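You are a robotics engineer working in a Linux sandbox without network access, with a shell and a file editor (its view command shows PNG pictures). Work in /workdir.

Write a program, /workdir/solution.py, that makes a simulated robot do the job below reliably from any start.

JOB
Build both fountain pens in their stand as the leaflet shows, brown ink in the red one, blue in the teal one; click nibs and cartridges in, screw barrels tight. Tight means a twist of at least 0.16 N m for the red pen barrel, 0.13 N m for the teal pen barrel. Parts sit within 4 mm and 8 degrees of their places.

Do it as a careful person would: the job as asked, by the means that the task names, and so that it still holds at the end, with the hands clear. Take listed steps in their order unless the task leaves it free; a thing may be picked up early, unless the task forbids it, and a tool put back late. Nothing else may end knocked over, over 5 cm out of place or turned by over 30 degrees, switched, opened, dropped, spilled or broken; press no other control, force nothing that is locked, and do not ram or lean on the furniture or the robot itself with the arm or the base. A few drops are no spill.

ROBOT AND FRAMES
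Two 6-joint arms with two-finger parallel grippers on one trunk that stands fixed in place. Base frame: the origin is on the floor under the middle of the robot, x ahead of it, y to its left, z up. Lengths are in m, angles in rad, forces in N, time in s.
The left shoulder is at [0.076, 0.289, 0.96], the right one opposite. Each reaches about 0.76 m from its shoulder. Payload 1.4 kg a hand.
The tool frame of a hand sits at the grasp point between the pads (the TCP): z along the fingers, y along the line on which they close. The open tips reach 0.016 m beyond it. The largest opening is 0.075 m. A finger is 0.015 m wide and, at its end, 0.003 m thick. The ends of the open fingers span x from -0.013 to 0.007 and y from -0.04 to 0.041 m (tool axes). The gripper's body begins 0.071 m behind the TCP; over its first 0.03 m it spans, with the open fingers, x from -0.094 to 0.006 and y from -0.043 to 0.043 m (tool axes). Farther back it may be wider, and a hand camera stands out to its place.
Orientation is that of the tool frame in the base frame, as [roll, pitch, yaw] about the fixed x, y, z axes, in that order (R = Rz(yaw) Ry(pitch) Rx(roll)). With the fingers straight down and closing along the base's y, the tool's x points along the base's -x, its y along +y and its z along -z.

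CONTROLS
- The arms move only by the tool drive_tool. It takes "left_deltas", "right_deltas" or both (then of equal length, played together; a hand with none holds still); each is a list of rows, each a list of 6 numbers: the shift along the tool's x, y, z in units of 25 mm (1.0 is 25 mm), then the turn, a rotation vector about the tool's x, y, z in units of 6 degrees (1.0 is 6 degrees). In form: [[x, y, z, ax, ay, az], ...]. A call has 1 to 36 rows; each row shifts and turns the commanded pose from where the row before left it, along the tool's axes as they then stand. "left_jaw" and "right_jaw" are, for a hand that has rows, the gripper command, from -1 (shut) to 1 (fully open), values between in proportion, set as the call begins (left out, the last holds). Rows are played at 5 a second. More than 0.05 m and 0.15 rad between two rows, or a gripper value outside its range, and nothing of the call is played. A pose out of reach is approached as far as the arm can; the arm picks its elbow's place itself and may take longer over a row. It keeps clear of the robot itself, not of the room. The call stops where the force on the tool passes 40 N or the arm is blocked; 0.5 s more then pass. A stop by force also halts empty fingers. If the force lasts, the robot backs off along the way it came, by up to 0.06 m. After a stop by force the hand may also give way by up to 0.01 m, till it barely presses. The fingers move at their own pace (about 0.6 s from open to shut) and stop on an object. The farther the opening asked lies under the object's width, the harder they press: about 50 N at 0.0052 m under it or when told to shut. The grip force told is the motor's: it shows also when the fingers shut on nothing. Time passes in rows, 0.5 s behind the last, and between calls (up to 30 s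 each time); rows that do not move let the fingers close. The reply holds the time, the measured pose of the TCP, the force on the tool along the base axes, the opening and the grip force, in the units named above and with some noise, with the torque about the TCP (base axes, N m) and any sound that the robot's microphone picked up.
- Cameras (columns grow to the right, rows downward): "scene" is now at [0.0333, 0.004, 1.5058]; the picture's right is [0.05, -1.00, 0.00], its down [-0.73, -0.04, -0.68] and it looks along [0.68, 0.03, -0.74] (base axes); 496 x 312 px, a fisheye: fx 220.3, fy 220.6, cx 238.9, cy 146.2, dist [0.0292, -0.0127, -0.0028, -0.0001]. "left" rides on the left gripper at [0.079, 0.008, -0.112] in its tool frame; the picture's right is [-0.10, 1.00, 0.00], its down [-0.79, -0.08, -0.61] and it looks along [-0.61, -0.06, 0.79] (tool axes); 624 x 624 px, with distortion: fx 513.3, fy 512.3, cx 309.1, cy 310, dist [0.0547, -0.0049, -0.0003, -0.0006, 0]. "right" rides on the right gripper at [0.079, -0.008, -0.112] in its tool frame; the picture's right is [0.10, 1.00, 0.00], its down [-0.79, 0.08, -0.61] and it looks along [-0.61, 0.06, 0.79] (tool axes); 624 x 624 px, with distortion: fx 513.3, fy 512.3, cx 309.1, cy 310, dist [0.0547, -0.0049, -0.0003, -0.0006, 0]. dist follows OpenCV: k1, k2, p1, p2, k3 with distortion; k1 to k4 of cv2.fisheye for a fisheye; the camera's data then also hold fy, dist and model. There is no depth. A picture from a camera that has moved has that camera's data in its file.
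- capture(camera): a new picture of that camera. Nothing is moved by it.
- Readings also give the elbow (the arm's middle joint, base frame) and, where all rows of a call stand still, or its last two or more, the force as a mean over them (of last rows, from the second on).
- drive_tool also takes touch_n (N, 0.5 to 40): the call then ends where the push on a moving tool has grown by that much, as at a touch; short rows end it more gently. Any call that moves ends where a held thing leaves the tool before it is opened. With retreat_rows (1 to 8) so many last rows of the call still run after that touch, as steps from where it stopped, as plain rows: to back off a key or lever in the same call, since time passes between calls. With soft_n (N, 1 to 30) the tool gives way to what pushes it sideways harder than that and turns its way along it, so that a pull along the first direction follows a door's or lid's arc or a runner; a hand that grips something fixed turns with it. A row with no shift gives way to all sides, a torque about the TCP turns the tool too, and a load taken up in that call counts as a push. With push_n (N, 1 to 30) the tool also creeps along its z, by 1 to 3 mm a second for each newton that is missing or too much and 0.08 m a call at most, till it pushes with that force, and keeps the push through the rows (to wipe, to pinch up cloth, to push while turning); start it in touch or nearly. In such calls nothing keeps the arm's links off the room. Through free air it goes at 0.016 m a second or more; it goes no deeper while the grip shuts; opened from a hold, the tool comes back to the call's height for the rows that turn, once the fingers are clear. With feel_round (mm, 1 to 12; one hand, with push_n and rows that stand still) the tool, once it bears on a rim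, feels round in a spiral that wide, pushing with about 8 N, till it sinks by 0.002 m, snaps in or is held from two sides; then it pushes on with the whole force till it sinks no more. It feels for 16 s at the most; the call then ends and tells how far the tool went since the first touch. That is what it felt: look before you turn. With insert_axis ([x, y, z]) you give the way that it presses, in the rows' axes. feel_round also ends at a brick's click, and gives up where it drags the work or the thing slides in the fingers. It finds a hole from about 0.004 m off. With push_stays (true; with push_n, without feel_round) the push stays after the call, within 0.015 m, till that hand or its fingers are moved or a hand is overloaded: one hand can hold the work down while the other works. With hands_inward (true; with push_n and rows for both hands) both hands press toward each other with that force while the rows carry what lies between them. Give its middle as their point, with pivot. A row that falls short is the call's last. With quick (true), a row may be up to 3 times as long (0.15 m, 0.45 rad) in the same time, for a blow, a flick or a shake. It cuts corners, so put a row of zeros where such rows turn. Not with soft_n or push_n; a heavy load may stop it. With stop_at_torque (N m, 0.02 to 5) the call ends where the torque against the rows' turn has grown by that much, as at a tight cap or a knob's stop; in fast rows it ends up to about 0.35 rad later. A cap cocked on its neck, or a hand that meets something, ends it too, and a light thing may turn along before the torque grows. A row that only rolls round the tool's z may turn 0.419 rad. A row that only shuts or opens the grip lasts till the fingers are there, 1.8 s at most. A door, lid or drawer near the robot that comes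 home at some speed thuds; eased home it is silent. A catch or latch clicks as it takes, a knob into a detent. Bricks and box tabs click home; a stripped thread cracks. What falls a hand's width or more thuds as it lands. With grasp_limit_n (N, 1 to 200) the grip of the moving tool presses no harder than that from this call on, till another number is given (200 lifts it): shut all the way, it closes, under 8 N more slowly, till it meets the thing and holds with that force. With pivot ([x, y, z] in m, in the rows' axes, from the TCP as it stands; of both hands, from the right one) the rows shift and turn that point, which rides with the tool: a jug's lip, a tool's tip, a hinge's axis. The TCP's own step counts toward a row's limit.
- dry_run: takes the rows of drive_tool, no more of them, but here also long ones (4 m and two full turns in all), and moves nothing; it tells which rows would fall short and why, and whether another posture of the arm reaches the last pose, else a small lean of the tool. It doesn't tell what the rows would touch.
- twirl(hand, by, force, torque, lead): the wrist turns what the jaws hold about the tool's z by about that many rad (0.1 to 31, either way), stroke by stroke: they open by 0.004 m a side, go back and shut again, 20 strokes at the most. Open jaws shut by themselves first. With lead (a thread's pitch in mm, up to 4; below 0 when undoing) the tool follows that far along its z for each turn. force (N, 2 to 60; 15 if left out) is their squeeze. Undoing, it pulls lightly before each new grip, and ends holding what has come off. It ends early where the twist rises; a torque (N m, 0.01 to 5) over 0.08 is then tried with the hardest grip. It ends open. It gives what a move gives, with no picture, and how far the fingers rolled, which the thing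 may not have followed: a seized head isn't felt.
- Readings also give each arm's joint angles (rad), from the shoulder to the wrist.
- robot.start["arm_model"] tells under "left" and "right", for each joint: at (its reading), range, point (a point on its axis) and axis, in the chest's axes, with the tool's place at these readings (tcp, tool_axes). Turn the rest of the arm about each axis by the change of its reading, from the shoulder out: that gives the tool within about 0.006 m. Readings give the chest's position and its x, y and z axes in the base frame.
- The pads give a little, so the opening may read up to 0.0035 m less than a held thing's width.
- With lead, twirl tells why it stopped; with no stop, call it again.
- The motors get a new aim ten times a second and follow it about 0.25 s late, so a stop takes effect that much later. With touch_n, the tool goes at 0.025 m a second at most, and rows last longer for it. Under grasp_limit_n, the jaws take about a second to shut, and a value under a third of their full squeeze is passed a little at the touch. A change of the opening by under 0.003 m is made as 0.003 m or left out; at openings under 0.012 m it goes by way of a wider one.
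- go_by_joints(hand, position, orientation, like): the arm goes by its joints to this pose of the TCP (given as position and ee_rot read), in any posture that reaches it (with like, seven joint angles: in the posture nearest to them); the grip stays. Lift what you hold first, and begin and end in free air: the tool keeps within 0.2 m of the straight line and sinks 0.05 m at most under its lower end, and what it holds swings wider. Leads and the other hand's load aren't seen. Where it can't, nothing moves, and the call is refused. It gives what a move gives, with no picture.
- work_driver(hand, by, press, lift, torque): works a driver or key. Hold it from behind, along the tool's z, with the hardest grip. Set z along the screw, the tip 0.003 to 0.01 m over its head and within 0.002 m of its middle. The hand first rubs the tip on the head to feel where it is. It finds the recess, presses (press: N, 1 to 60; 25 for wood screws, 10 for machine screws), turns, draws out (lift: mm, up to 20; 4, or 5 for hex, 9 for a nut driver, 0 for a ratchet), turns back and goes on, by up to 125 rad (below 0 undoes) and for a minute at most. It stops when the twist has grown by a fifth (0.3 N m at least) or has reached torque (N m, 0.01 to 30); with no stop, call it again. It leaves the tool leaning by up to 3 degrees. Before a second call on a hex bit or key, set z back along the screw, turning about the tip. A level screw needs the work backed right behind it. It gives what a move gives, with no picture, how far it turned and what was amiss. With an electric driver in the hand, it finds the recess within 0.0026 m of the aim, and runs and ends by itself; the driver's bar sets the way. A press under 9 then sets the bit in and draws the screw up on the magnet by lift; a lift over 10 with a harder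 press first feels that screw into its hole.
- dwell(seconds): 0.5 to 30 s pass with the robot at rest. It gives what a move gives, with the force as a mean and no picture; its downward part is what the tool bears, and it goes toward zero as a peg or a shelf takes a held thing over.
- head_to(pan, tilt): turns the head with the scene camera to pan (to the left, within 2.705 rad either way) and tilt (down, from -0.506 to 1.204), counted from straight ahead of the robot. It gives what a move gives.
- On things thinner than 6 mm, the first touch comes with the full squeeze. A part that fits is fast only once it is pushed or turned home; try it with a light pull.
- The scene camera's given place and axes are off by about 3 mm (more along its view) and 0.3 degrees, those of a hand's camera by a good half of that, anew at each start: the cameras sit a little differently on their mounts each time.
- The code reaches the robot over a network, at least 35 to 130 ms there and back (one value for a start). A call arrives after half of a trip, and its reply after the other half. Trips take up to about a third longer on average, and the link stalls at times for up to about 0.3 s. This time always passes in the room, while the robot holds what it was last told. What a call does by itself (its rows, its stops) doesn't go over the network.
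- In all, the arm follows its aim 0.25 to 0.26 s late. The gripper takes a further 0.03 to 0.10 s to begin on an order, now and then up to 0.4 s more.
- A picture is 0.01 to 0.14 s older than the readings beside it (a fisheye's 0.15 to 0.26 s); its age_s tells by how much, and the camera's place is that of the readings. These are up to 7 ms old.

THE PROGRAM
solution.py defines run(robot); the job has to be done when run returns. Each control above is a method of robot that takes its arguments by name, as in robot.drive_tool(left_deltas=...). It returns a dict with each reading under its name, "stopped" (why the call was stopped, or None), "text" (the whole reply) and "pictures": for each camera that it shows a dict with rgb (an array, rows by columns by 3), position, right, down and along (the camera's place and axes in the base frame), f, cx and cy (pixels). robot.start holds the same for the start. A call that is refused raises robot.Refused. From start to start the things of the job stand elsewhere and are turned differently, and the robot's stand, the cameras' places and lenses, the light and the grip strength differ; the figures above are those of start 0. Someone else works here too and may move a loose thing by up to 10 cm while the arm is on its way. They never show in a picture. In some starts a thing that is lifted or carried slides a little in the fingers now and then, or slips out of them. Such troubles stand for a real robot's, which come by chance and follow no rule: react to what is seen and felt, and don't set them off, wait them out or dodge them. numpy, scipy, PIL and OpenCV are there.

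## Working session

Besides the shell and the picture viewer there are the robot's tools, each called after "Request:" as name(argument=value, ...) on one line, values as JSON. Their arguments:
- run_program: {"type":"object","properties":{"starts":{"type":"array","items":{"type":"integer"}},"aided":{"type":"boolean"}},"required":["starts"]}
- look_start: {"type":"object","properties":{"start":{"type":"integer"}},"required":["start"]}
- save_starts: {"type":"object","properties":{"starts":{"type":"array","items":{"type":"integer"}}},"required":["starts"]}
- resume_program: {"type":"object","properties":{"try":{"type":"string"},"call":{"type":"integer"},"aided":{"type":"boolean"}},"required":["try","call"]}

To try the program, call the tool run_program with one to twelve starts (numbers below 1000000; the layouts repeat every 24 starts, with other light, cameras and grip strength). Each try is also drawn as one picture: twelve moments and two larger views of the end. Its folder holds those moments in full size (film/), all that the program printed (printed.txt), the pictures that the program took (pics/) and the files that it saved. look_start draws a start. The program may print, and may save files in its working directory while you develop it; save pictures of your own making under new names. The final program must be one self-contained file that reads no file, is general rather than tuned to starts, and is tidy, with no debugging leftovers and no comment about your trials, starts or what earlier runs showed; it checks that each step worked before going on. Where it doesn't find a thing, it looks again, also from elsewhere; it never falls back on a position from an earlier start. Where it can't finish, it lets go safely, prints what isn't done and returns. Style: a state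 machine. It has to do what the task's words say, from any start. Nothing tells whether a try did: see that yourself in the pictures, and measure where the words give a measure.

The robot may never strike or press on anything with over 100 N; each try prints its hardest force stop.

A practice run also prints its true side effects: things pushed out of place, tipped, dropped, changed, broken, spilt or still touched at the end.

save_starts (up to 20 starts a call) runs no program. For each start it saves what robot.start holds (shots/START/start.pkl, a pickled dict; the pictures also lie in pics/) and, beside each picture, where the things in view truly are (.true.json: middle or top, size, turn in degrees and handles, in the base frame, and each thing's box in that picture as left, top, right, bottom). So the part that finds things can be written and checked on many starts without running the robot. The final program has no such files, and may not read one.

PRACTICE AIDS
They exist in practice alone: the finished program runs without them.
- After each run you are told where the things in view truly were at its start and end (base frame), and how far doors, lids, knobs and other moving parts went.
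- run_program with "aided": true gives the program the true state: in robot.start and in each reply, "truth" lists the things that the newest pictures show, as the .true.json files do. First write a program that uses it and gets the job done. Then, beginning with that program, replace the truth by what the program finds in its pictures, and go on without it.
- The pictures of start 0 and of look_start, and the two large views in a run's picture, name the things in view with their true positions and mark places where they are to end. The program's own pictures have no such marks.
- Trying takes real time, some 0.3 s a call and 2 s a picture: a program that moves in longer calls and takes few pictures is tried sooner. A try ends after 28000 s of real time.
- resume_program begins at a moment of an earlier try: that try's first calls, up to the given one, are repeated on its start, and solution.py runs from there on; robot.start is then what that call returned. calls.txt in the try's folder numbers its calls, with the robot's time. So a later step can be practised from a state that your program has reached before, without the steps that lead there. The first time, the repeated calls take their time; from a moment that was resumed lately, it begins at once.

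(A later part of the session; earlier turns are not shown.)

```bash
        x, y, self.height = self.size * [0.5, 0.5, 1]
        super().__init__(box_corners((-x, x), (-y, y), (0, self.height)), colour)
        self.discs = [(x * MM, r * MM, c) for x, r, c in discs]

    def cast(self, eye, rays):
        t, colours = super().cast(eye, rays)
        at = eye + rays * np.where(np.isfinite(t), t, 0)[:, None]
        on_top = np.abs(at[:, 2] - self.height) < 1e-5
        for x, r, colour in self.discs:
            colours[on_top & (np.hypot(at[:, 0] - x, at[:, 1]) < r)] = colour
        return t, colours

    def edges(self, eye, step):
        """The top's rim, the upright edges and the discs; the foot is lost in its shadow."""
        x, y = self.size[:2] / 2
        top = [np.array([sx * x, sy * y, self.height]) for sx, sy in ((1, 1), (-1, 1), (-1, -1), (1, -1))]
        lines = list(zip(top, top[1:] + top[:1])) + [(p, p * [1, 1, 0.15]) for p in top]
        points, tangents = [], []
        for a, b in lines:
            n = max(2, int(norm(b - a) / (2 * step)))
            points.append(a + np.outer((np.arange(n) + 0.5) / n, b - a))
            tangents.append(np.tile(unit(b - a), (n, 1)))
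        for x, r, _ in self.discs:
            ring, ring_tangents = circle([x, 0, self.height], r, step)
            points.append(ring)
            tangents.append(ring_tangents)
        return np.vstack(points), np.vstack(tangents)

    def distance(self, points):
        out = np.abs(points - self.centre) - self.size / 2
        return norm(np.maximum(out, 0)) + np.minimum(out.max(1), 0)


E
cat > b2_parts.py <<'E'
def cap_shape(colour):
    return Lathe([(0, 0, colour), (7, 0, colour), (8, 1, colour), (8, 54, colour), (8, 60, GOLD),
                  (7.2, 60, GOLD), (5.9, 58.5, GOLD), (5.9, 15, BLACK), (0, 15, BLACK)])


def nib_shape(colour):
    return Lathe([(0, 0, HIDDEN), (3.8, 6, HIDDEN), (3.8, 20, HIDDEN), (5.5, 20, BLACK), (5.5, 40, BLACK),
                  (8, 40, colour), (8, 52, colour), (5.5, 52, colour), (5.5, 62, GOLD), (4, 62, GOLD),
                  (4, 50, BLACK), (0, 50, BLACK)])


def cartridge_shape(colour):
    return Lathe([(0, 0, colour), (2.5, 0, colour), (3.5, 2, colour), (3.5, 37, colour), (2.5, 38, colour),
                  (0, 38, colour)])


def barrel_shape(colour):
    return Lathe([(0, 40, BLACK), (6, 40, BLACK), (6, 0, BLACK), (8, 0, colour), (8, 40, colour),
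                  (6.7, 68, colour), (6.3, 70.5, GOLD), (4.5, 74, GOLD), (0, 74, GOLD)])


SOCKET_X = {RED: 45 * MM, TEAL: -45 * MM}
STAND = Block((160, 75, 32), GREY, [(45, 16, RED), (45, 8.4, BLACK), (-45, 16, TEAL), (-45, 8.4, BLACK)])
HOLDER = Block((190, 60, 46), WOOD, [(-75, 6, BLACK)])


def mirrored(corners, sign):
    return np.array(corners, float) * [MM, sign * MM, MM]


# A finger's pieces lie on the +y side of its pad; the other finger is their mirror image.
FINGER_PIECES = (
    [(8, 0, 10), (8, 2.2, 10), (-4, 0, 10), (-4, 2.2, 10),
     (8, 0, -17), (8, 6.5, -17), (-29, 0, -17), (-29, 6.5, -17)],
    [(8, 0, -17), (8, 6.5, -17), (-29, 0, -17), (-29, 6.5, -17),
     (8, 3, -44), (8, 17, -44), (-61, 3, -44), (-61, 17, -44)],
    [(8, 3, -44), (8, 17, -44), (-61, 3, -44), (-61, 17, -44), (-94, 4, -53), (-94, 21, -53),
     (8, 4, -68), (8, 24, -68), (-94, 4, -68), (-94, 24, -68)],
)
FINGERS = {sign: [Convex(mirrored(piece, sign)) for piece in FINGER_PIECES] for sign in (1, -1)}
PALM = [Convex(box_corners((-94, 9), (-44, 44), (-88, -62)) * MM),
        Convex(box_corners((-92, -15), (-30, 30), (-200, -88)) * MM)]
CAMERA_BODY = [Convex(box_corners((70, 104), (-22, 22), (-140, -106)) * MM),
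               Convex(box_corners((-15, 75), (-14, 14), (-128, -114)) * MM)]


def hand_solids(tool, gap, with_camera=True):
    solids = [(piece, tool @ Pose(p=(0, sign * gap / 2, 0))) for sign in (1, -1) for piece in FINGERS[sign]]
    return solids + [(piece, tool) for piece in PALM + (CAMERA_BODY if with_camera else [])]


def cast_all(solids, eye, rays):
    """Distance, colour and index of the first solid that each ray meets."""
    depth = np.full(len(rays), np.inf)
    colour = np.full(len(rays), UNKNOWN)
    index = np.full(len(rays), -1)
    for i, (shape, pose) in enumerate(solids):
        centre = pose @ shape.centre - eye
        near = np.flatnonzero(centre @ centre - (rays @ centre) ** 2 < shape.bound ** 2)
        if len(near):
            t, c = shape.cast(pose.inv() @ eye, rays[near] @ pose.R)
            first = t < depth[near]
            near = near[first]
            depth[near], colour[near], index[near] = t[first], c[first], i
    return depth, colour, index


E
cat > c_vision.py <<'E'
# ---------------------------------------------------------------------------------------------
# Pictures
# ---------------------------------------------------------------------------------------------

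# For each colour, blobs of (colour, weight, mean, spread) over log(R/G), log(B/G) and the log of
# the brightness against that of the picture's bright parts.
COLOUR_MODEL = (
    (RED, 1.0, (1.05, 0.00, -0.55), (0.35, 0.14, 0.50)),
    (TEAL, 1.0, (-0.90, 0.00, -0.50), (0.35, 0.12, 0.50)),
    (BLUE, 1.0, (-0.25, 0.80, -0.40), (0.20, 0.30, 0.50)),
    (BROWN, 0.5, (0.62, -0.50, -0.70), (0.15, 0.20, 0.35)),
    (GOLD, 0.7, (0.22, -0.90, -0.45), (0.10, 0.30, 0.50)),
    (WOOD, 1.0, (0.30, -0.45, -0.30), (0.09, 0.13, 0.35)),
    (GREY, 1.0, (-0.02, 0.04, -0.80), (0.07, 0.09, 0.28)),
    (BLACK, 1.0, (0.00, 0.00, -1.70), (0.13, 0.15, 0.45)),
    (PALE, 2.0, (0.02, -0.08, -0.12), (0.06, 0.09, 0.22)),
)


def bilinear(image, uv):
    """The image at pixel positions of any shape; the border is repeated."""
    flat = uv.reshape(-1, 2).astype(np.float32)
    padded = np.zeros((-(-len(flat) // 1024) * 1024 + 1024, 2), np.float32)
    padded[:len(flat)] = flat
    out = cv2.remap(image, padded.reshape(-1, 1024, 2), None, cv2.INTER_LINEAR, borderMode=cv2.BORDER_REPLICATE)
    return out.reshape(len(padded), -1)[:len(flat)].reshape(uv.shape[:-1] + image.shape[2:])


class View:
    """A picture, its lens, and for each pixel how likely it shows each colour."""

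    def __init__(self, camera, picture):
        self.camera = camera
        self.fisheye = picture.get("model") == "fisheye"
        self.image = cv2.GaussianBlur(picture["rgb"].astype(np.float32), (0, 0), 0.4 if self.fisheye else 0.7)
        self.size = np.array(self.image.shape[1::-1])
        axes = np.array([picture["right"], picture["down"], picture["along"]], float).T
        self.given = Pose(Rotation.from_matrix(axes).as_matrix(), picture["position"])
        self.focal = np.array([picture["f"], picture.get("fy", picture["f"])], float)
        self.middle = np.array([picture["cx"], picture["cy"]], float)
        self.dist = np.array(picture["dist"], float)
        self.features = self.colour_features()
        self.likely = self.classify()
        self.blurred = {}

    def colour_features(self):
        log = np.log(self.image + 10)
        bright = log.max(2)
        rg, bg = log[..., 0] - log[..., 1], log[..., 2] - log[..., 1]
        plain = (np.abs(rg) < 0.2) & (np.abs(bg + 0.05) < 0.27)
        level = np.percentile(bright[plain], 88) if plain.any() else bright.max()
        pale = plain & (bright > level - 0.3)
        cast = (np.median(rg[pale]) - 0.02, np.median(bg[pale]) + 0.06) if pale.any() else (0, 0)
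        return np.dstack([rg - cast[0], bg - cast[1], bright - level]).astype(np.float32)

    def classify(self):
        likely = np.zeros((PALE + 1,) + self.image.shape[:2], np.float32)
        planes = cv2.split(self.features)
        for colour, weight, mean, spread in COLOUR_MODEL:
            square = sum(((plane - np.float32(m)) / np.float32(s)) ** 2 for plane, m, s in zip(planes, mean, spread))
            likely[colour] += np.float32(weight / np.prod(spread)) / (1 + square / 8) ** 5
        return likely / likely.sum(0)

    def colour_map(self, colour, blur=0):
        if blur and (colour, blur) not in self.blurred:
            self.blurred[colour, blur] = cv2.GaussianBlur(self.likely[colour], (0, 0), blur)
        return self.blurred[colour, blur] if blur else self.likely[colour]

    def shows(self, colours, uv, blur=0):
        """How likely each pixel shows its colour; the colours go with the last index but one of uv."""
        out = np.zeros(uv.shape[:-1], np.float32)
        for colour in np.unique(colours[colours >= 0]):
            these = colours == colour
            out[..., these] = bilinear(self.colour_map(colour, blur), uv[..., these, :])
        return out

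    def pixels(self, points):
        """Pixel positions of points in the camera's frame."""
        z = np.maximum(points[..., 2], 1e-3)
        x, y, k = points[..., 0] / z, points[..., 1] / z, self.dist
        r2 = x * x + y * y
        if self.fisheye:
            r = np.sqrt(r2) + 1e-12
            t = np.arctan(r)
            gain = t * (1 + t ** 2 * (k[0] + t ** 2 * (k[1] + t ** 2 * (k[2] + t ** 2 * k[3])))) / r
            u, v = x * gain, y * gain
        else:
            r2 = np.minimum(r2, 2)
            gain = 1 + r2 * (k[0] + r2 * (k[1] + r2 * k[4]))
            u = x * gain + 2 * k[2] * x * y + k[3] * (r2 + 2 * x * x)
            v = y * gain + 2 * k[3] * x * y + k[2] * (r2 + 2 * y * y)
        return np.stack([u, v], -1) * self.focal + self.middle

    def rays(self, uv):
        """Directions, in the camera's frame, of pixel positions."""
        K = np.array([[self.focal[0], 0, self.middle[0]], [0, self.focal[1], self.middle[1]], [0, 0, 1]])
        undistort = cv2.fisheye.undistortPoints if self.fisheye else cv2.undistortPoints
        xy = undistort(np.asarray(uv, float).reshape(-1, 1, 2), K, self.dist).reshape(-1, 2)
        return unit(np.c_[xy, np.ones(len(xy))])

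    def inside(self, uv, border=3):
        return ((uv > border) & (uv < self.size - 1 - border)).all(-1)

    def edge_score(self, edges, uv, reach, blur=0):
        """From -1 to 1: how well the colours on both sides of each edge are the expected ones."""
        before, behind = uv - reach * edges.normal, uv + reach * edges.normal
        inner = self.shows(edges.inner, before, blur) - self.shows(edges.inner, behind, blur)
        outer = self.shows(edges.outer, behind, blur) - self.shows(edges.outer, before, blur)
        return np.where(edges.outer >= 0, (inner + outer) / 2, inner)

    def find_edges(self, edges, width):
        """How far along its normal each edge lies in the picture, and whether it was found."""
        offsets = np.arange(-width - 0.5, width + 0.6, 0.5)
        uv = edges.uv + offsets[:, None, None] * edges.normal
        step = norm(bilinear(self.image, uv + 0.75 * edges.normal) - bilinear(self.image, uv - 0.75 * edges.normal))
        fits = self.edge_score(edges, uv, edges.reach)
        peak = (step[1:-1] >= step[:-2]) & (step[1:-1] >= step[2:])
        worth = peak * np.sqrt(step[1:-1]) * (fits[1:-1] + 0.1) * (1 - 0.4 * (offsets[1:-1, None] / width) ** 2)
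        i, k = worth.argmax(0) + 1, np.arange(len(edges.uv))
        a, b, c = step[i - 1, k], step[i, k], step[i + 1, k]
        shift = offsets[i] + 0.25 * np.clip((a - c) / np.minimum(a - 2 * b + c, -1e-6), -2, 2)
        return shift, (worth.max(0) > 0) & (fits[i, k] > 0.12) & (b > 6)


E
cat > d_world.py <<'E'
# ---------------------------------------------------------------------------------------------
# The filter: where the things and the hands truly are
# ---------------------------------------------------------------------------------------------

TABLE = 0.74
JOINT_PLAY = np.array([0.16, 0.12, 0.15, 0.25, 0.25, 0.35]) * DEG


class Thing:
    """A shape at a pose in its parent's frame: another thing, a hand, or the room (None)."""

    def __init__(self, name, shape, colour=None):
        self.name, self.shape, self.colour = name, shape, colour
        self.parent = self.local = self.slot = None
        self.pivot = np.zeros(3)


class ArmErrors:
    """Joint offsets, passing play, sag under gravity, backlash, and the camera's shift on its mount."""

    OFFSET, PLAY, SAG, LASH, MOUNT = slice(0, 6), slice(6, 12), slice(12, 18), slice(18, 24), slice(24, 27)
    SIGMA = np.r_[np.array([1.2, 1.2, 1.5, 2.5, 2.5, 2.5]) * DEG, JOINT_PLAY,
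                  np.array([0.01, 1.5, 2.5, 5, 5, 5]) * DEG, np.full(6, 0.25 * DEG), np.full(3, 1.2 * MM)]

    def __init__(self, hand, mount, slot):
        self.hand, self.mount, self.slot = hand, mount, slot
        self.values = np.zeros(len(self.SIGMA))
        self.q = None
        self.lash = 0.0
        self.gap = 0.075

    def effect(self, q):
        """The matrix that turns the error values into errors of the joint angles."""
        tool, points, axes = arm_chain(self.hand, q)
        lever = np.cross(axes, tool @ [-0.04, 0, -0.1] - points) @ -UP
        side = np.tanh(lever / 0.015)
        side[0] = self.lash
        return np.hstack([np.eye(6), np.eye(6), np.diag(lever), np.diag(side), np.zeros((6, 3))])

    def true_joints(self, q):
        return q + self.effect(q) @ self.values

    def read_joints(self, pose):
        """The joint readings at which the tool truly has this pose, or None."""
        true = inverse(self.hand, pose)
        if true is None:
            return None
        q = true - self.effect(true) @ self.values
        return true - self.effect(q) @ self.values


class Edges:
    """Edge samples: pixel positions, normals, the colours expected on both sides, and derivatives."""

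    FIELDS = ("uv", "normal", "inner", "outer", "owner", "motion", "point")

    def __init__(self, reach, **fields):
        self.reach = reach
        self.__dict__.update(fields)

    def where(self, keep):
        return Edges(self.reach, **{name: getattr(self, name)[keep] for name in self.FIELDS})

    def __len__(self):
        return len(self.uv)


class World:
    def __init__(self, mounts):
        n = len(ArmErrors.SIGMA)
        self.arms = {hand: ArmErrors(hand, mounts[hand], slice(i * n, (i + 1) * n)) for i, hand in enumerate(HANDS)}
        self.head = Thing("head", None)
        self.head.local, self.head.slot = Pose(), slice(2 * n, 2 * n + 6)
        self.cov = np.diag(np.r_[ArmErrors.SIGMA, ArmErrors.SIGMA, [0.3 * DEG] * 3, [3 * MM] * 3] ** 2)
        self.things = []
        self.scenery = []
        self.random = np.random.default_rng(0)

    # Bookkeeping

    def put(self, thing, parent, local, turn, shift, pivot=0.0):
        """Sets a thing's pose afresh; its doubts are about the parent's axes, at a height on its own axis."""
        if thing.slot is None:
            thing.slot = slice(len(self.cov), len(self.cov) + 6)
            self.cov = np.pad(self.cov, (0, 6))
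        if thing not in self.things:
            self.things.append(thing)
        thing.parent, thing.local, thing.pivot = parent, local, pivot * UP
        self.cov[thing.slot, :] = self.cov[:, thing.slot] = 0
        self.doubt(thing, turn, shift)

    def doubt(self, thing, turn, shift):
        self.cov[thing.slot, thing.slot] += np.diag(np.r_[turn * np.ones(3), shift * np.ones(3)] ** 2 + 1e-12)

    def forget(self, thing):
        if thing in self.things:
            self.things.remove(thing)
        thing.parent = thing.local = None

    def children(self, parent):
        return [thing for thing in self.things if thing.parent is parent]

    def family(self, thing):
        return [thing] + [member for child in self.children(thing) for member in self.family(child)]

    def joints_read(self, hand, q):
        """Takes in new joint readings; the play is drawn anew as the joints travel."""
        arm = self.arms[hand]
        if arm.q is not None:
            travel = q - arm.q
            arm.lash = np.clip(arm.lash - travel[0] / (0.15 * DEG), -1, 1)
            self.shake(hand, np.abs(travel) / (6 * DEG) + norm(travel) / (40 * DEG))
        arm.q = q

    def shake(self, hand, amount):
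        arm = self.arms[hand]
        keep = np.exp(-amount * np.ones(6))
        index = arm.slot.start + np.arange(6, 12)
        arm.values[arm.PLAY] *= keep
        self.cov[index, :] *= keep[:, None]
        self.cov[:, index] *= keep
        self.cov[index, index] += JOINT_PLAY ** 2 * (1 - keep ** 2)

    def correct(self, delta):
        for arm in self.arms.values():
            arm.values += delta[arm.slot]
        for thing in self.things + [self.head]:
            d = delta[thing.slot]
            thing.local = thing.local.turned(rot_vec(d[:3]), thing.local @ thing.pivot).shifted(d[3:])

    def snapshot(self):
        return ([arm.values.copy() for arm in self.arms.values()],
                [(thing, thing.local) for thing in self.things + [self.head]], self.cov.copy())

    def restore(self, snapshot):
        values, locals_, self.cov = snapshot
        for arm, value in zip(self.arms.values(), values):
            arm.values = value.copy()
        for thing, local in locals_:
            thing.local = local

    # Poses, and how they change with the filter's values: rows of spin, then speed at the origin

    def tool(self, hand):
        arm = self.arms[hand]
        return forward(hand, arm.true_joints(arm.q))

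    def pose(self, frame):
        if frame is None:
            return Pose()
        if isinstance(frame, str):
            return self.tool(frame)
        return self.pose(frame.parent) @ frame.local

    def twist(self, frame):
        if frame is None:
            return np.zeros((6, len(self.cov)))
        if isinstance(frame, str):
            arm = self.arms[frame]
            out = np.zeros((6, len(self.cov)))
            J = jacobian(frame, arm.true_joints(arm.q), np.zeros(3))
            out[:, arm.slot] = np.vstack([J[3:], J[:3]]) @ arm.effect(arm.q)
            return out
        out = self.twist(frame.parent)
        R = self.pose(frame.parent).R
        out[:, frame.slot] = np.block([[R, np.zeros((3, 3))], [skew(self.pose(frame) @ frame.pivot) @ R, R]])
        return out

    def eye(self, view):
        """The true pose of a picture's camera."""
        if view.camera == "scene":
            return view.given @ self.head.local
        arm = self.arms[view.camera]
        return self.tool(view.camera) @ arm.mount.shifted(arm.values[arm.MOUNT])

    def eye_twist(self, view):
        if view.camera == "scene":
            out, R = np.zeros((6, len(self.cov))), view.given.R
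            out[:, self.head.slot] = np.block([[R, np.zeros((3, 3))], [skew(view.given.p) @ R, R]])
            return out
        arm = self.arms[view.camera]
        out = self.twist(view.camera)
        out[3:, arm.slot][:, arm.MOUNT] = self.tool(view.camera).R
        return out

    def spread(self, frame, other, point):
        """Covariance of a point of one frame against another frame."""
        twist = self.twist(frame) - self.twist(other)
        J = twist[3:] - skew(point) @ twist[:3]
        return J @ self.cov @ J.T

    # Seeing

    def solids(self, camera):
        solids = [(thing.shape, self.pose(thing)) for thing in self.things]
        for hand, arm in self.arms.items():
            solids += hand_solids(self.tool(hand), arm.gap, with_camera=hand != camera)
        return solids

    def edges(self, view, things):
        """The edges of these things that the picture should show."""
        eye, eye_twist = self.eye(view), self.eye_twist(view)
        reach = 1.5 if view.fisheye else 2.5
        parts = []
        for thing in things:
            pose = eye.inv() @ self.pose(thing)
            distance = norm(pose @ thing.shape.centre)
            points, tangents = thing.shape.edges(pose.inv().p, 2 * reach * distance / view.focal[0])
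            parts.append((pose @ points, tangents @ pose.R.T, np.full(len(points), self.things.index(thing))))
        points, tangents, owner = (np.concatenate(column) for column in zip(*parts))
        uv = view.pixels(points)
        seen = view.inside(uv, 4) & (points[:, 2] > 0.03)
        points, tangents, owner, uv = points[seen], tangents[seen], owner[seen], uv[seen]
        normal = unit(view.pixels(points + 1e-5 * tangents) - uv) @ [[0, 1], [-1, 0]]
        inner = outer = np.zeros(0, int)
        keep = np.zeros(0, bool)
        if len(uv):
            probes = uv + np.array([-reach, reach, -0.3, 0.3, -3 * reach, 3 * reach])[:, None, None] * normal
            found = cast_all(self.solids(view.camera), eye.p, view.rays(probes) @ eye.R.T)
            depth, colour, index = (a.reshape(6, -1) for a in found)
            own = (index[2:4] == owner) & (np.abs(depth[2:4] - norm(points)) < 2.5 * MM + 0.008 * norm(points))
            first = own[0] & ((depth[0] <= depth[1]) | ~own[1])
            inner, outer = np.where(first, colour[0], colour[1]), np.where(first, colour[1], colour[0])
            normal = np.where(first[:, None], normal, -normal)
            blocked = ((colour == HIDDEN) & (depth < norm(points) + 3 * MM)).any(0)
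            keep = own.any(0) & ~blocked & (inner >= 0) & (inner != outer)
            keep &= (colour[0] == colour[2]) & (colour[1] == colour[3]) & (depth.min(0) > norm(points) - 0.03)
        slope = np.stack([view.pixels(points + 1e-6 * e) - uv for e in np.eye(3)], -1) / 1e-6 @ eye.R.T
        points = eye @ points
        motion = np.concatenate([np.cross(points[:, None], slope), slope], -1)
        edges = Edges(reach, uv=uv, normal=normal, inner=inner, outer=outer, owner=owner, motion=motion, point=points)
        edges = edges.where(keep)
        twists = {i: self.twist(self.things[i]) - eye_twist for i in np.unique(edges.owner)}
        motion = np.zeros((len(edges), 2, len(self.cov)))
        for i, twist in twists.items():
            motion[edges.owner == i] = edges.motion[edges.owner == i] @ twist
        edges.motion = motion
        return edges

    def doubt_in_pixels(self, edges):
        some = edges.motion[::max(1, len(edges) // 20)].reshape(-1, len(self.cov))
        return np.sqrt(((some @ self.cov) * some).sum(1).max())

    def search(self, view, edges):
        """The change of the filter's values, within their doubt, that best lays the edges on their colours."""
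        edges = edges.where(slice(None, None, max(1, len(edges) // 160)))
        root = np.linalg.cholesky(self.cov + 1e-16 * np.eye(len(self.cov)))
        moves, sizes, ways = np.linalg.svd(edges.motion.reshape(-1, len(root)) @ root, full_matrices=False)
        k = int(np.clip((sizes / np.sqrt(len(edges)) > 0.7).sum(), 2, 7))
        moves = moves[:, :k] * sizes[:k]
        mean, cov = np.zeros(k), 1.8 * np.eye(k)
        for turn in range(11):
            tries = self.random.multivariate_normal(mean, cov, 1200 if turn == 0 else 300)
            wander = np.sqrt(((moves @ cov) * moves).sum(1).mean())
            blur = 8 if wander > 25 else 4 if wander > 8 else 2 if wander > 3 else 1
            uv = edges.uv + (tries @ moves.T).reshape(len(tries), -1, 2)
            score = (view.edge_score(edges, uv, max(edges.reach, 1.2 * blur), blur) * view.inside(uv, 0)).mean(1)
            best = tries[np.argsort(0.002 * (tries ** 2).sum(1) - score)[:20]]
            mean, cov = best.mean(0), 0.75 * np.cov(best.T) + 0.25 * cov
        return root @ ways[:k].T @ mean

    def refine(self, view, things, delta, widths):
        """Iterated Kalman update on the things' edges, begun `delta` away from the prior."""
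        self.correct(delta)
        n = len(self.cov)
        root = np.linalg.cholesky(self.cov + 1e-16 * np.eye(n))
        normal_matrix = None
        for width in widths:
            edges = self.edges(view, things)
            if len(edges) < 6:
                break
            shift, found = view.find_edges(edges, width)
            owners, group, counts = np.unique(edges.owner, return_inverse=True, return_counts=True)
            H = np.einsum("ik,ikj->ij", edges.normal, edges.motion)
            # Besides, each thing's edges may be a little too wide, and shifted, in each picture.
            member = np.eye(len(owners))[group]
            A = np.hstack([H @ root, 0.3 * member, 0.1 * member * edges.normal[:, :1], 0.1 * member * edges.normal[:, 1:]])
            target = shift + H @ delta
            precision = found / (0.45 ** 2 * np.maximum(1, counts[group] / 50))
            miss = shift
            for _ in range(4):
                weight = precision / (1 + (miss / max(0.6, width / 4)) ** 2) ** 2
                normal_matrix = A.T @ (A * weight[:, None]) + np.eye(A.shape[1])
                solution = np.linalg.solve(normal_matrix, A.T @ (weight * target))
                miss = target - A @ solution
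            self.correct(root @ solution[:n] - delta)
            delta = root @ solution[:n]
        if normal_matrix is None:
            return self.cov
        return root @ np.linalg.inv(normal_matrix)[:n, :n] @ root.T

    def agreement(self, view, things):
        """For each thing: how many of its edge samples should show, and what share of them does."""
        edges = self.edges(view, things)
        shift, found = view.find_edges(edges, 2.0) if len(edges) else (np.zeros(0), np.zeros(0, bool))
        good = found & (np.abs(shift) < 1.3)
        result = {}
        for thing in things:
            these = edges.owner == self.things.index(thing)
            result[thing] = (int(these.sum()), float(good[these].mean()) if these.any() else 0.0)
        return result

    def observe(self, view):
        """Fits all things in view. Gives, for each that should show, whether it does."""
        before = self.snapshot()
        prior = self.cov
        everything = self.edges(view, self.things)
        counts = np.bincount(everything.owner, minlength=len(self.things))
        order = sorted(self.things, key=lambda thing: -counts[self.things.index(thing)])
        accepted, seen = [], {}
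        for thing in order:
            if counts[self.things.index(thing)] < 8:
                continue
            edges = self.edges(view, [thing])
            if len(edges) < 14:
                continue
            seen[thing] = self.fit(view, thing, edges)
            if seen[thing]:
                accepted.append(thing)
        if accepted:
            delta = self.change_since(before)
            self.restore(before)
            self.cov = prior
            self.cov = self.refine(view, accepted, delta, (2.5, 2))
        return seen

    def fit(self, view, thing, edges):
        """Fits one thing: first where it is expected, then by a search within its doubt."""
        start = self.snapshot()
        doubt = self.doubt_in_pixels(edges)
        best = (0.0, None)
        for attempt in range(3):
            if attempt == 0 and doubt > 12:
                continue
            delta = self.search(view, edges) if attempt else np.zeros(len(self.cov))
            self.cov = self.refine(view, [thing], delta, (6, 4, 2.5) if doubt > 1.5 else (3, 2))
            count, share = self.agreement(view, [thing])[thing]
            share *= min(1, count / (0.6 * len(edges)))
            if share > best[0]:
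                best = (share, self.snapshot())
            self.restore(start)
            if share > 0.72 or doubt < 2:
                break
        thing.share = best[0]
        if best[0] < 0.5:
            return False
        self.restore(best[1])
        return True

    def change_since(self, snapshot):
        delta = np.zeros(len(self.cov))
        for arm, value in zip(self.arms.values(), snapshot[0]):
            delta[arm.slot] = arm.values - value
        for thing, local in snapshot[1]:
            delta[thing.slot] = np.r_[vec_of(thing.local.R @ local.R.T), thing.local @ thing.pivot - local @ thing.pivot]
        return delta


E
cd ..; cat > mk.sh <<'E'
#!/bin/bash
cd /workdir/dev; cat src/*.py > lib.py
E
chmod +x mk.sh; ./mk.sh
cat > dbg.py <<'E'
from lib import *
from data import *
from mont import *
import time
np.set_printoptions(precision=4,suppress=True,linewidth=170)
PAL=np.array([(0,0,255),(200,200,0),(255,0,0),(20,50,130),(0,210,255),(90,150,200),(120,120,120),(0,0,0),(255,255,255)],np.uint8)
def read_pose(r,h): return Pose(Rotation.from_euler('xyz',r[h+'_ee_rot']).as_matrix(),r[h+'_position'])
def overlay(w,v,things=None,scale=1):
    im=np.clip(v.image[:,:,::-1],0,255).astype(np.uint8).copy()
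    im=cv2.resize(im,None,fx=scale,fy=scale,interpolation=cv2.INTER_CUBIC)
    e=w.edges(v,things or w.things)
    if len(e):
        sh,f=v.find_edges(e,2.0)
        for u,s,k in zip(e.uv,sh,f):
            cv2.circle(im,tuple(np.round(((u+.5)*scale-.5)*8).astype(int)),8,(0,255,0) if k and abs(s)<1.3 else (255,0,255),-1,cv2.LINE_AA,3)
    return im if v.fisheye else im[::-1,::-1].copy()
def classes(v):
    im=PAL[v.likely.argmax(0)]
    return im if v.fisheye else im[::-1,::-1].copy()
E
cat > t.py <<'E'
from dbg import *
import sys
L,S=load(sys.argv[1])
mounts={s['cam']:read_pose(s['r'],s['cam']).inv()@View(s['cam'],rgb(s)).given for s in S[:3] if s['cam']!='scene'}
w=World(mounts)
st=Thing('stand',STAND); w.put(st,None,Pose(rot_z(82*DEG),[.444,.015,.74]),[0,0,0.3*DEG],[.3*MM,.3*MM,0])
for c,ink,p in((RED,BLUE,[.448,.23,.74]),(TEAL,BROWN,[.417,-.203,.74])):
    ho=Thing('holder',HOLDER); w.put(ho,None,Pose(rot_z(-2*DEG),p),[0,0,0.3*DEG],[.3*MM,.3*MM,0])
    for n,sh,x,z in(('ink',cartridge_shape(ink),-25,34),('cap',cap_shape(c),25,24),('barrel',barrel_shape(c),75,46)):
        w.put(Thing(n,sh),ho,Pose(p=[x*MM,0,z*MM]),[.5*DEG,.5*DEG,0],[.4*MM,.4*MM,.3*MM])
ims=[];keep=[]
for s in S[3:]:
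    for h in HANDS:
        P=read_pose(s['r'],h) if h!=s['cam'] else View(h,rgb(s)).given@mounts[h].inv()
        w.joints_read(h,inverse(h,P)); w.arms[h].gap=s['r'][h+'_finger_gap']
    t=time.time(); v=View(s['cam'],rgb(s)); h=s['cam']
    T0=w.eye(v); seen=w.observe(v); T1=w.eye(v)
    if h!='scene':
        m=mounts[h].inv(); d=((T1@m).p-(T0@m).p)*1000
    else: d=np.zeros(3)
    print(s['pic']['file'][-13:-4],'%.1fs'%(time.time()-t),d.round(1),(vec_of(T1.R@T0.R.T)/DEG).round(2),' '.join('%s:%.2f'%(k.name,k.share) for k in seen))
    ims.append(overlay(w,v)); keep.append((s['pic']['file'],s['cam'],s['pic'],T1,[(k.name,w.pose(k)) for k in seen]))
    if len(ims) in(1,7,9): ims.append(classes(v))
for h in HANDS: print(h,(w.arms[h].values[:24]/DEG).round(2).reshape(4,6),w.arms[h].values[24:]*1000)
pickle.dump(keep,open('keep.pkl','wb'))
mont(ims[:12],4,0.7)
E
python3 t.py 006
```

```text
Traceback (most recent call last):
  File "/workdir/dev/t.py", line 1, in <module>
    from dbg import *
  File "/workdir/dev/dbg.py", line 1, in <module>
    from lib import *
  File "/workdir/dev/lib.py", line 209, in <module>
    SOCKET_X = {RED: 45 * MM, TEAL: -45 * MM}
                ^^^
NameError: name 'RED' is not defined
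```

View /workdir/dev/m.png

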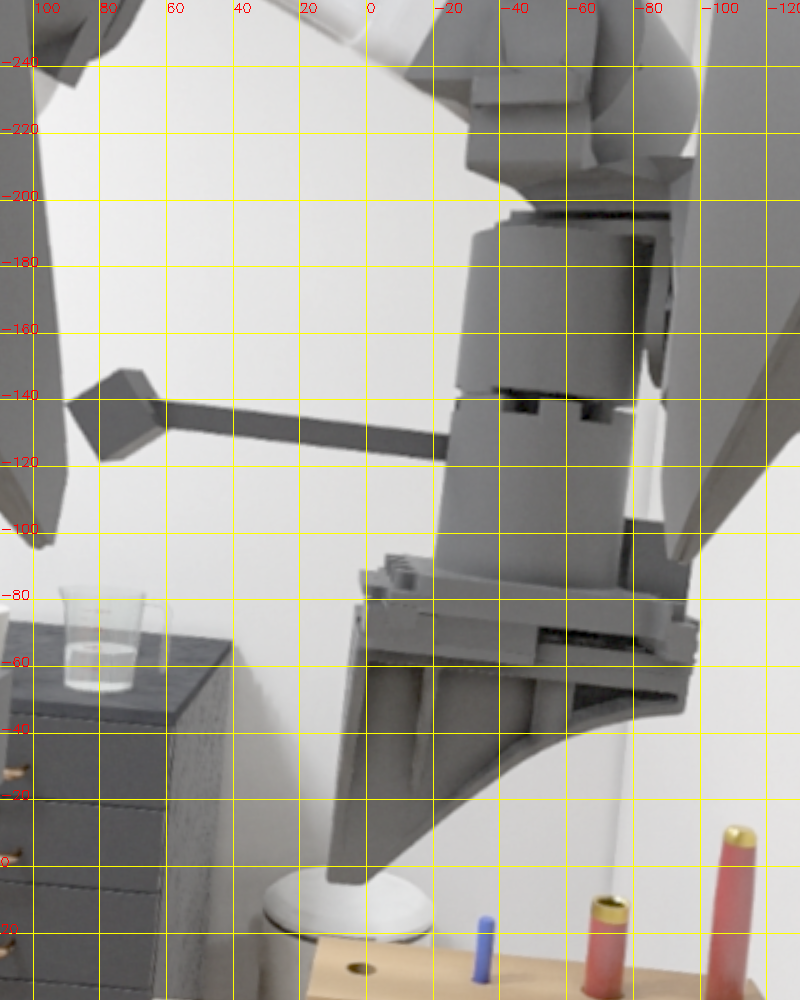

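```bash
cd /workdir/dev; mv src/b_shapes.py src/b1_shapes.py; export OMP_NUM_THREADS=1 OPENBLAS_NUM_THREADS=1; ./mk.sh; python3 t.py 006
```

```text
005_scene 0.1s [0. 0. 0.] [ 0.02 -0.14  0.03] stand:0.56 barrel:0.61 barrel:0.92 holder:1.00 holder:1.00 ink:0.37 ink:1.00
/007_left 0.2s [-0.3  2.9 -4.7] [-2.55  2.09  2.02] barrel:0.75 cap:0.90 holder:1.00
/010_left 0.2s [-0.6 -3.1  0.7] [0.15 0.37 0.  ] barrel:0.87 cap:0.69 stand:0.97 holder:1.00
/012_left 0.1s [0.6 2.3 0.7] [ 0.09  0.08 -0.13] barrel:0.77 cap:0.90 holder:1.00
/015_left 0.2s [-0.7 -0.6  0.8] [0.01 0.27 0.14] stand:0.98 barrel:0.74 barrel:0.90 cap:0.69 holder:0.77
/018_left 0.2s [1.9 1.2 1.7] [-0.05 -0.27 -0.05] barrel:0.73 cap:0.72 holder:1.00
/020_left 0.2s [-1.9  1.8 -3.2] [-0.03  0.43  0.29] barrel:0.99 cap:0.62 holder:0.65
/023_left 0.2s [ 0.8  4.3 -0.3] [ 0.65  0.   -0.04] stand:1.00 barrel:0.98
/025_left 0.1s [-0.7  2.9 -1.9] [ 0.46  0.31 -0.09] stand:0.84 barrel:1.00
/027_left 0.2s [-1.1  3.2 -1.7] [ 0.21  0.18 -0.13] stand:0.85 barrel:0.94
/030_left 0.1s [ 0.3  2.3 -0.3] [ 0.46 -0.01 -0.22] stand:0.84
/032_left 0.1s [-0.   3.3 -1.6] [0.54 0.11 0.15] stand:0.95 barrel:0.92 holder:0.95
/035_left 0.1s [1.2 1.5 1.1] [ 0.17 -0.27  0.06] stand:0.98
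/037_left 0.1s [-0.8  1.4 -0.6] [0.36 0.25 0.03] stand:0.98
/040_left 0.1s [ 0.2  2.  -1. ] [0.38 0.09 0.22] stand:0.98
/042_left 0.1s [-0.7  1.3 -1. ] [ 0.33  0.18 -0.1 ] stand:0.99 cap:0.91
/047_left 0.2s [ 3.4 -2.3 -1.3] [-0.56 -0.39  0.3 ] barrel:0.88 holder:0.88 cap:0.78 ink:1.00
050_right 0.2s [3.2 2.8 8.5] [-1.17 -2.09 -0.05] barrel:0.76 cap:0.88 holder:0.72
052_right 0.2s [-2.7  4.1 -0.3] [-0.95 -1.12  0.01] barrel:0.74 stand:0.97 barrel:0.14 holder:0.67
055_right 0.1s [-0.  -0.4 -1.1] [-0.32 -0.27 -0.16] barrel:0.80 holder:1.00
057_right 0.2s [-1.3  0.2  1.2] [ 0.06 -1.16  0.12] stand:0.99 barrel:0.76 barrel:0.83 cap:0.81 holder:0.89
060_right 0.2s [-4.1  2.  -2.8] [0.25 0.71 0.07] barrel:0.82 cap:0.72
062_right 0.1s [0.1 1.2 3.5] [-0.19 -0.55 -0.17] barrel:0.79 cap:0.51 holder:1.00
065_right 0.1s [-0.8  0.8 -0.5] [-0.13 -0.    0.39] stand:0.98 cap:0.49 barrel:0.62 holder:0.43
067_right 0.1s [-0.7  1.5 -2.4] [-0.3  -0.02  0.05] stand:0.98 cap:0.60
069_right 0.1s [-0.3  1.3 -1.4] [-0.37 -0.12  0.06] stand:0.83 cap:0.68
072_right 0.1s [-1.4  1.1  0.3] [-0.09 -0.01  0.37] stand:0.94
074_right 0.1s [-0.3  2.7 -1.8] [-0.35 -0.58  0.16] stand:0.98 barrel:0.87 holder:0.59 cap:0.80
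077_right 0.1s [ 1.2  1.  -3. ] [ 0.04 -0.16 -0.01] stand:1.00
079_right 0.1s [ 0.2  1.5 -1.7] [-0.14 -0.18  0.09] stand:0.96 cap:0.67
084_right 0.1s [ 0.3 -0.   1. ] [ 0.17 -0.36 -0.55] barrel:0.87 cap:0.78 ink:0.60 holder:0.88
left [[-1.46  1.67 -1.16  1.56 -2.2   1.25]
 [ 0.17  0.07 -0.02 -0.32 -0.56  0.34]
 [ 0.   -1.21  1.4   2.25 -0.45  0.02]
 [ 0.19  0.07 -0.03  0.04  0.05  0.  ]] [-2.5281  0.0809  0.3284]
right [[ 2.02 -3.87  2.68 -2.86  3.55  0.75]
 [-0.16 -0.07 -0.09 -0.01 -0.19  0.35]
 [ 0.    3.94 -1.26 -0.95  0.15  0.01]
 [ 0.13 -0.17  0.07 -0.1   0.09  0.  ]] [-0.5014  2.1434 -0.552 ]
```

```bash
cd /workdir; ls -la . dev dev/src; wc -l dev/src/*
```

```text
.:
total 40
drwxr-xr-x  7 agent agent 4096 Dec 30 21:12 .
drwxr-xr-x 22 root  root  4096 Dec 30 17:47 ..
drwxr-xr-x  3 agent agent 4096 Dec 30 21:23 dev
drwxr-xr-x  2 agent agent 4096 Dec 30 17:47 pics
drwxr-xr-x  8 agent agent 4096 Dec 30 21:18 runs
drwxr-xr-x 26 agent agent 4096 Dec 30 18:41 shots
-rw-r--r--  1 agent agent 4431 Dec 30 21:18 solution.py
drwxr-xr-x  3 agent agent 4096 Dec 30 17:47 start0

dev:
total 2044
drwxr-xr-x 3 agent agent    4096 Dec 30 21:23 .
drwxr-xr-x 7 agent agent    4096 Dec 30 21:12 ..
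-rwxr-xr-x 1 agent agent      55 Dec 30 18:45 build.sh
-rw-r--r-- 1 agent agent     658 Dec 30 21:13 data.py
-rw-r--r-- 1 agent agent     956 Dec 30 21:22 dbg.py
-rw-r--r-- 1 agent agent     937 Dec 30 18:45 e1.py
-rw-r--r-- 1 agent agent    1826 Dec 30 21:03 e2.py
-rw-r--r-- 1 agent agent    1869 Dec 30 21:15 e3.py
-rw-r--r-- 1 agent agent    1443 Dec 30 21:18 e4.py
-rw-r--r-- 1 agent agent     822 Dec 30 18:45 k0.py
-rw-r--r-- 1 agent agent   35773 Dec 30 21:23 keep.pkl
-rw-r--r-- 1 agent agent    2360 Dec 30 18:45 kin.py
-rw-r--r-- 1 agent agent     595 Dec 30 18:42 lay.py
-rw-r--r-- 1 agent agent   38590 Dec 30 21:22 lib.py
-rw-r--r-- 1 agent agent     628 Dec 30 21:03 log.py
-rw-r--r-- 1 agent agent 1935005 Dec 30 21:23 m.png
-rwxr-xr-x 1 agent agent      51 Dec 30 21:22 mk.sh
-rw-r--r-- 1 agent agent     787 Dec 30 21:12 mont.py
drwxr-xr-x 2 agent agent    4096 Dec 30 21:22 src
-rw-r--r-- 1 agent agent    1570 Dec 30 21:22 t.py
-rw-r--r-- 1 agent agent    4790 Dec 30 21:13 vis0.py

dev/src:
total 52
drwxr-xr-x 2 agent agent  4096 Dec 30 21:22 .
drwxr-xr-x 3 agent agent  4096 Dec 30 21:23 ..
-rw-r--r-- 1 agent agent  5752 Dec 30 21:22 a_geom.py
-rw-r--r-- 1 agent agent  6858 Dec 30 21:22 b1_shapes.py
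-rw-r--r-- 1 agent agent  3016 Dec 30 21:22 b2_parts.py
-rw-r--r-- 1 agent agent  6628 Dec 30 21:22 c_vision.py
-rw-r--r-- 1 agent agent 16336 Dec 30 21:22 d_world.py
  187 dev/src/a_geom.py
  149 dev/src/b1_shapes.py
   67 dev/src/b2_parts.py
  124 dev/src/c_vision.py
  358 dev/src/d_world.py
  885 total
```

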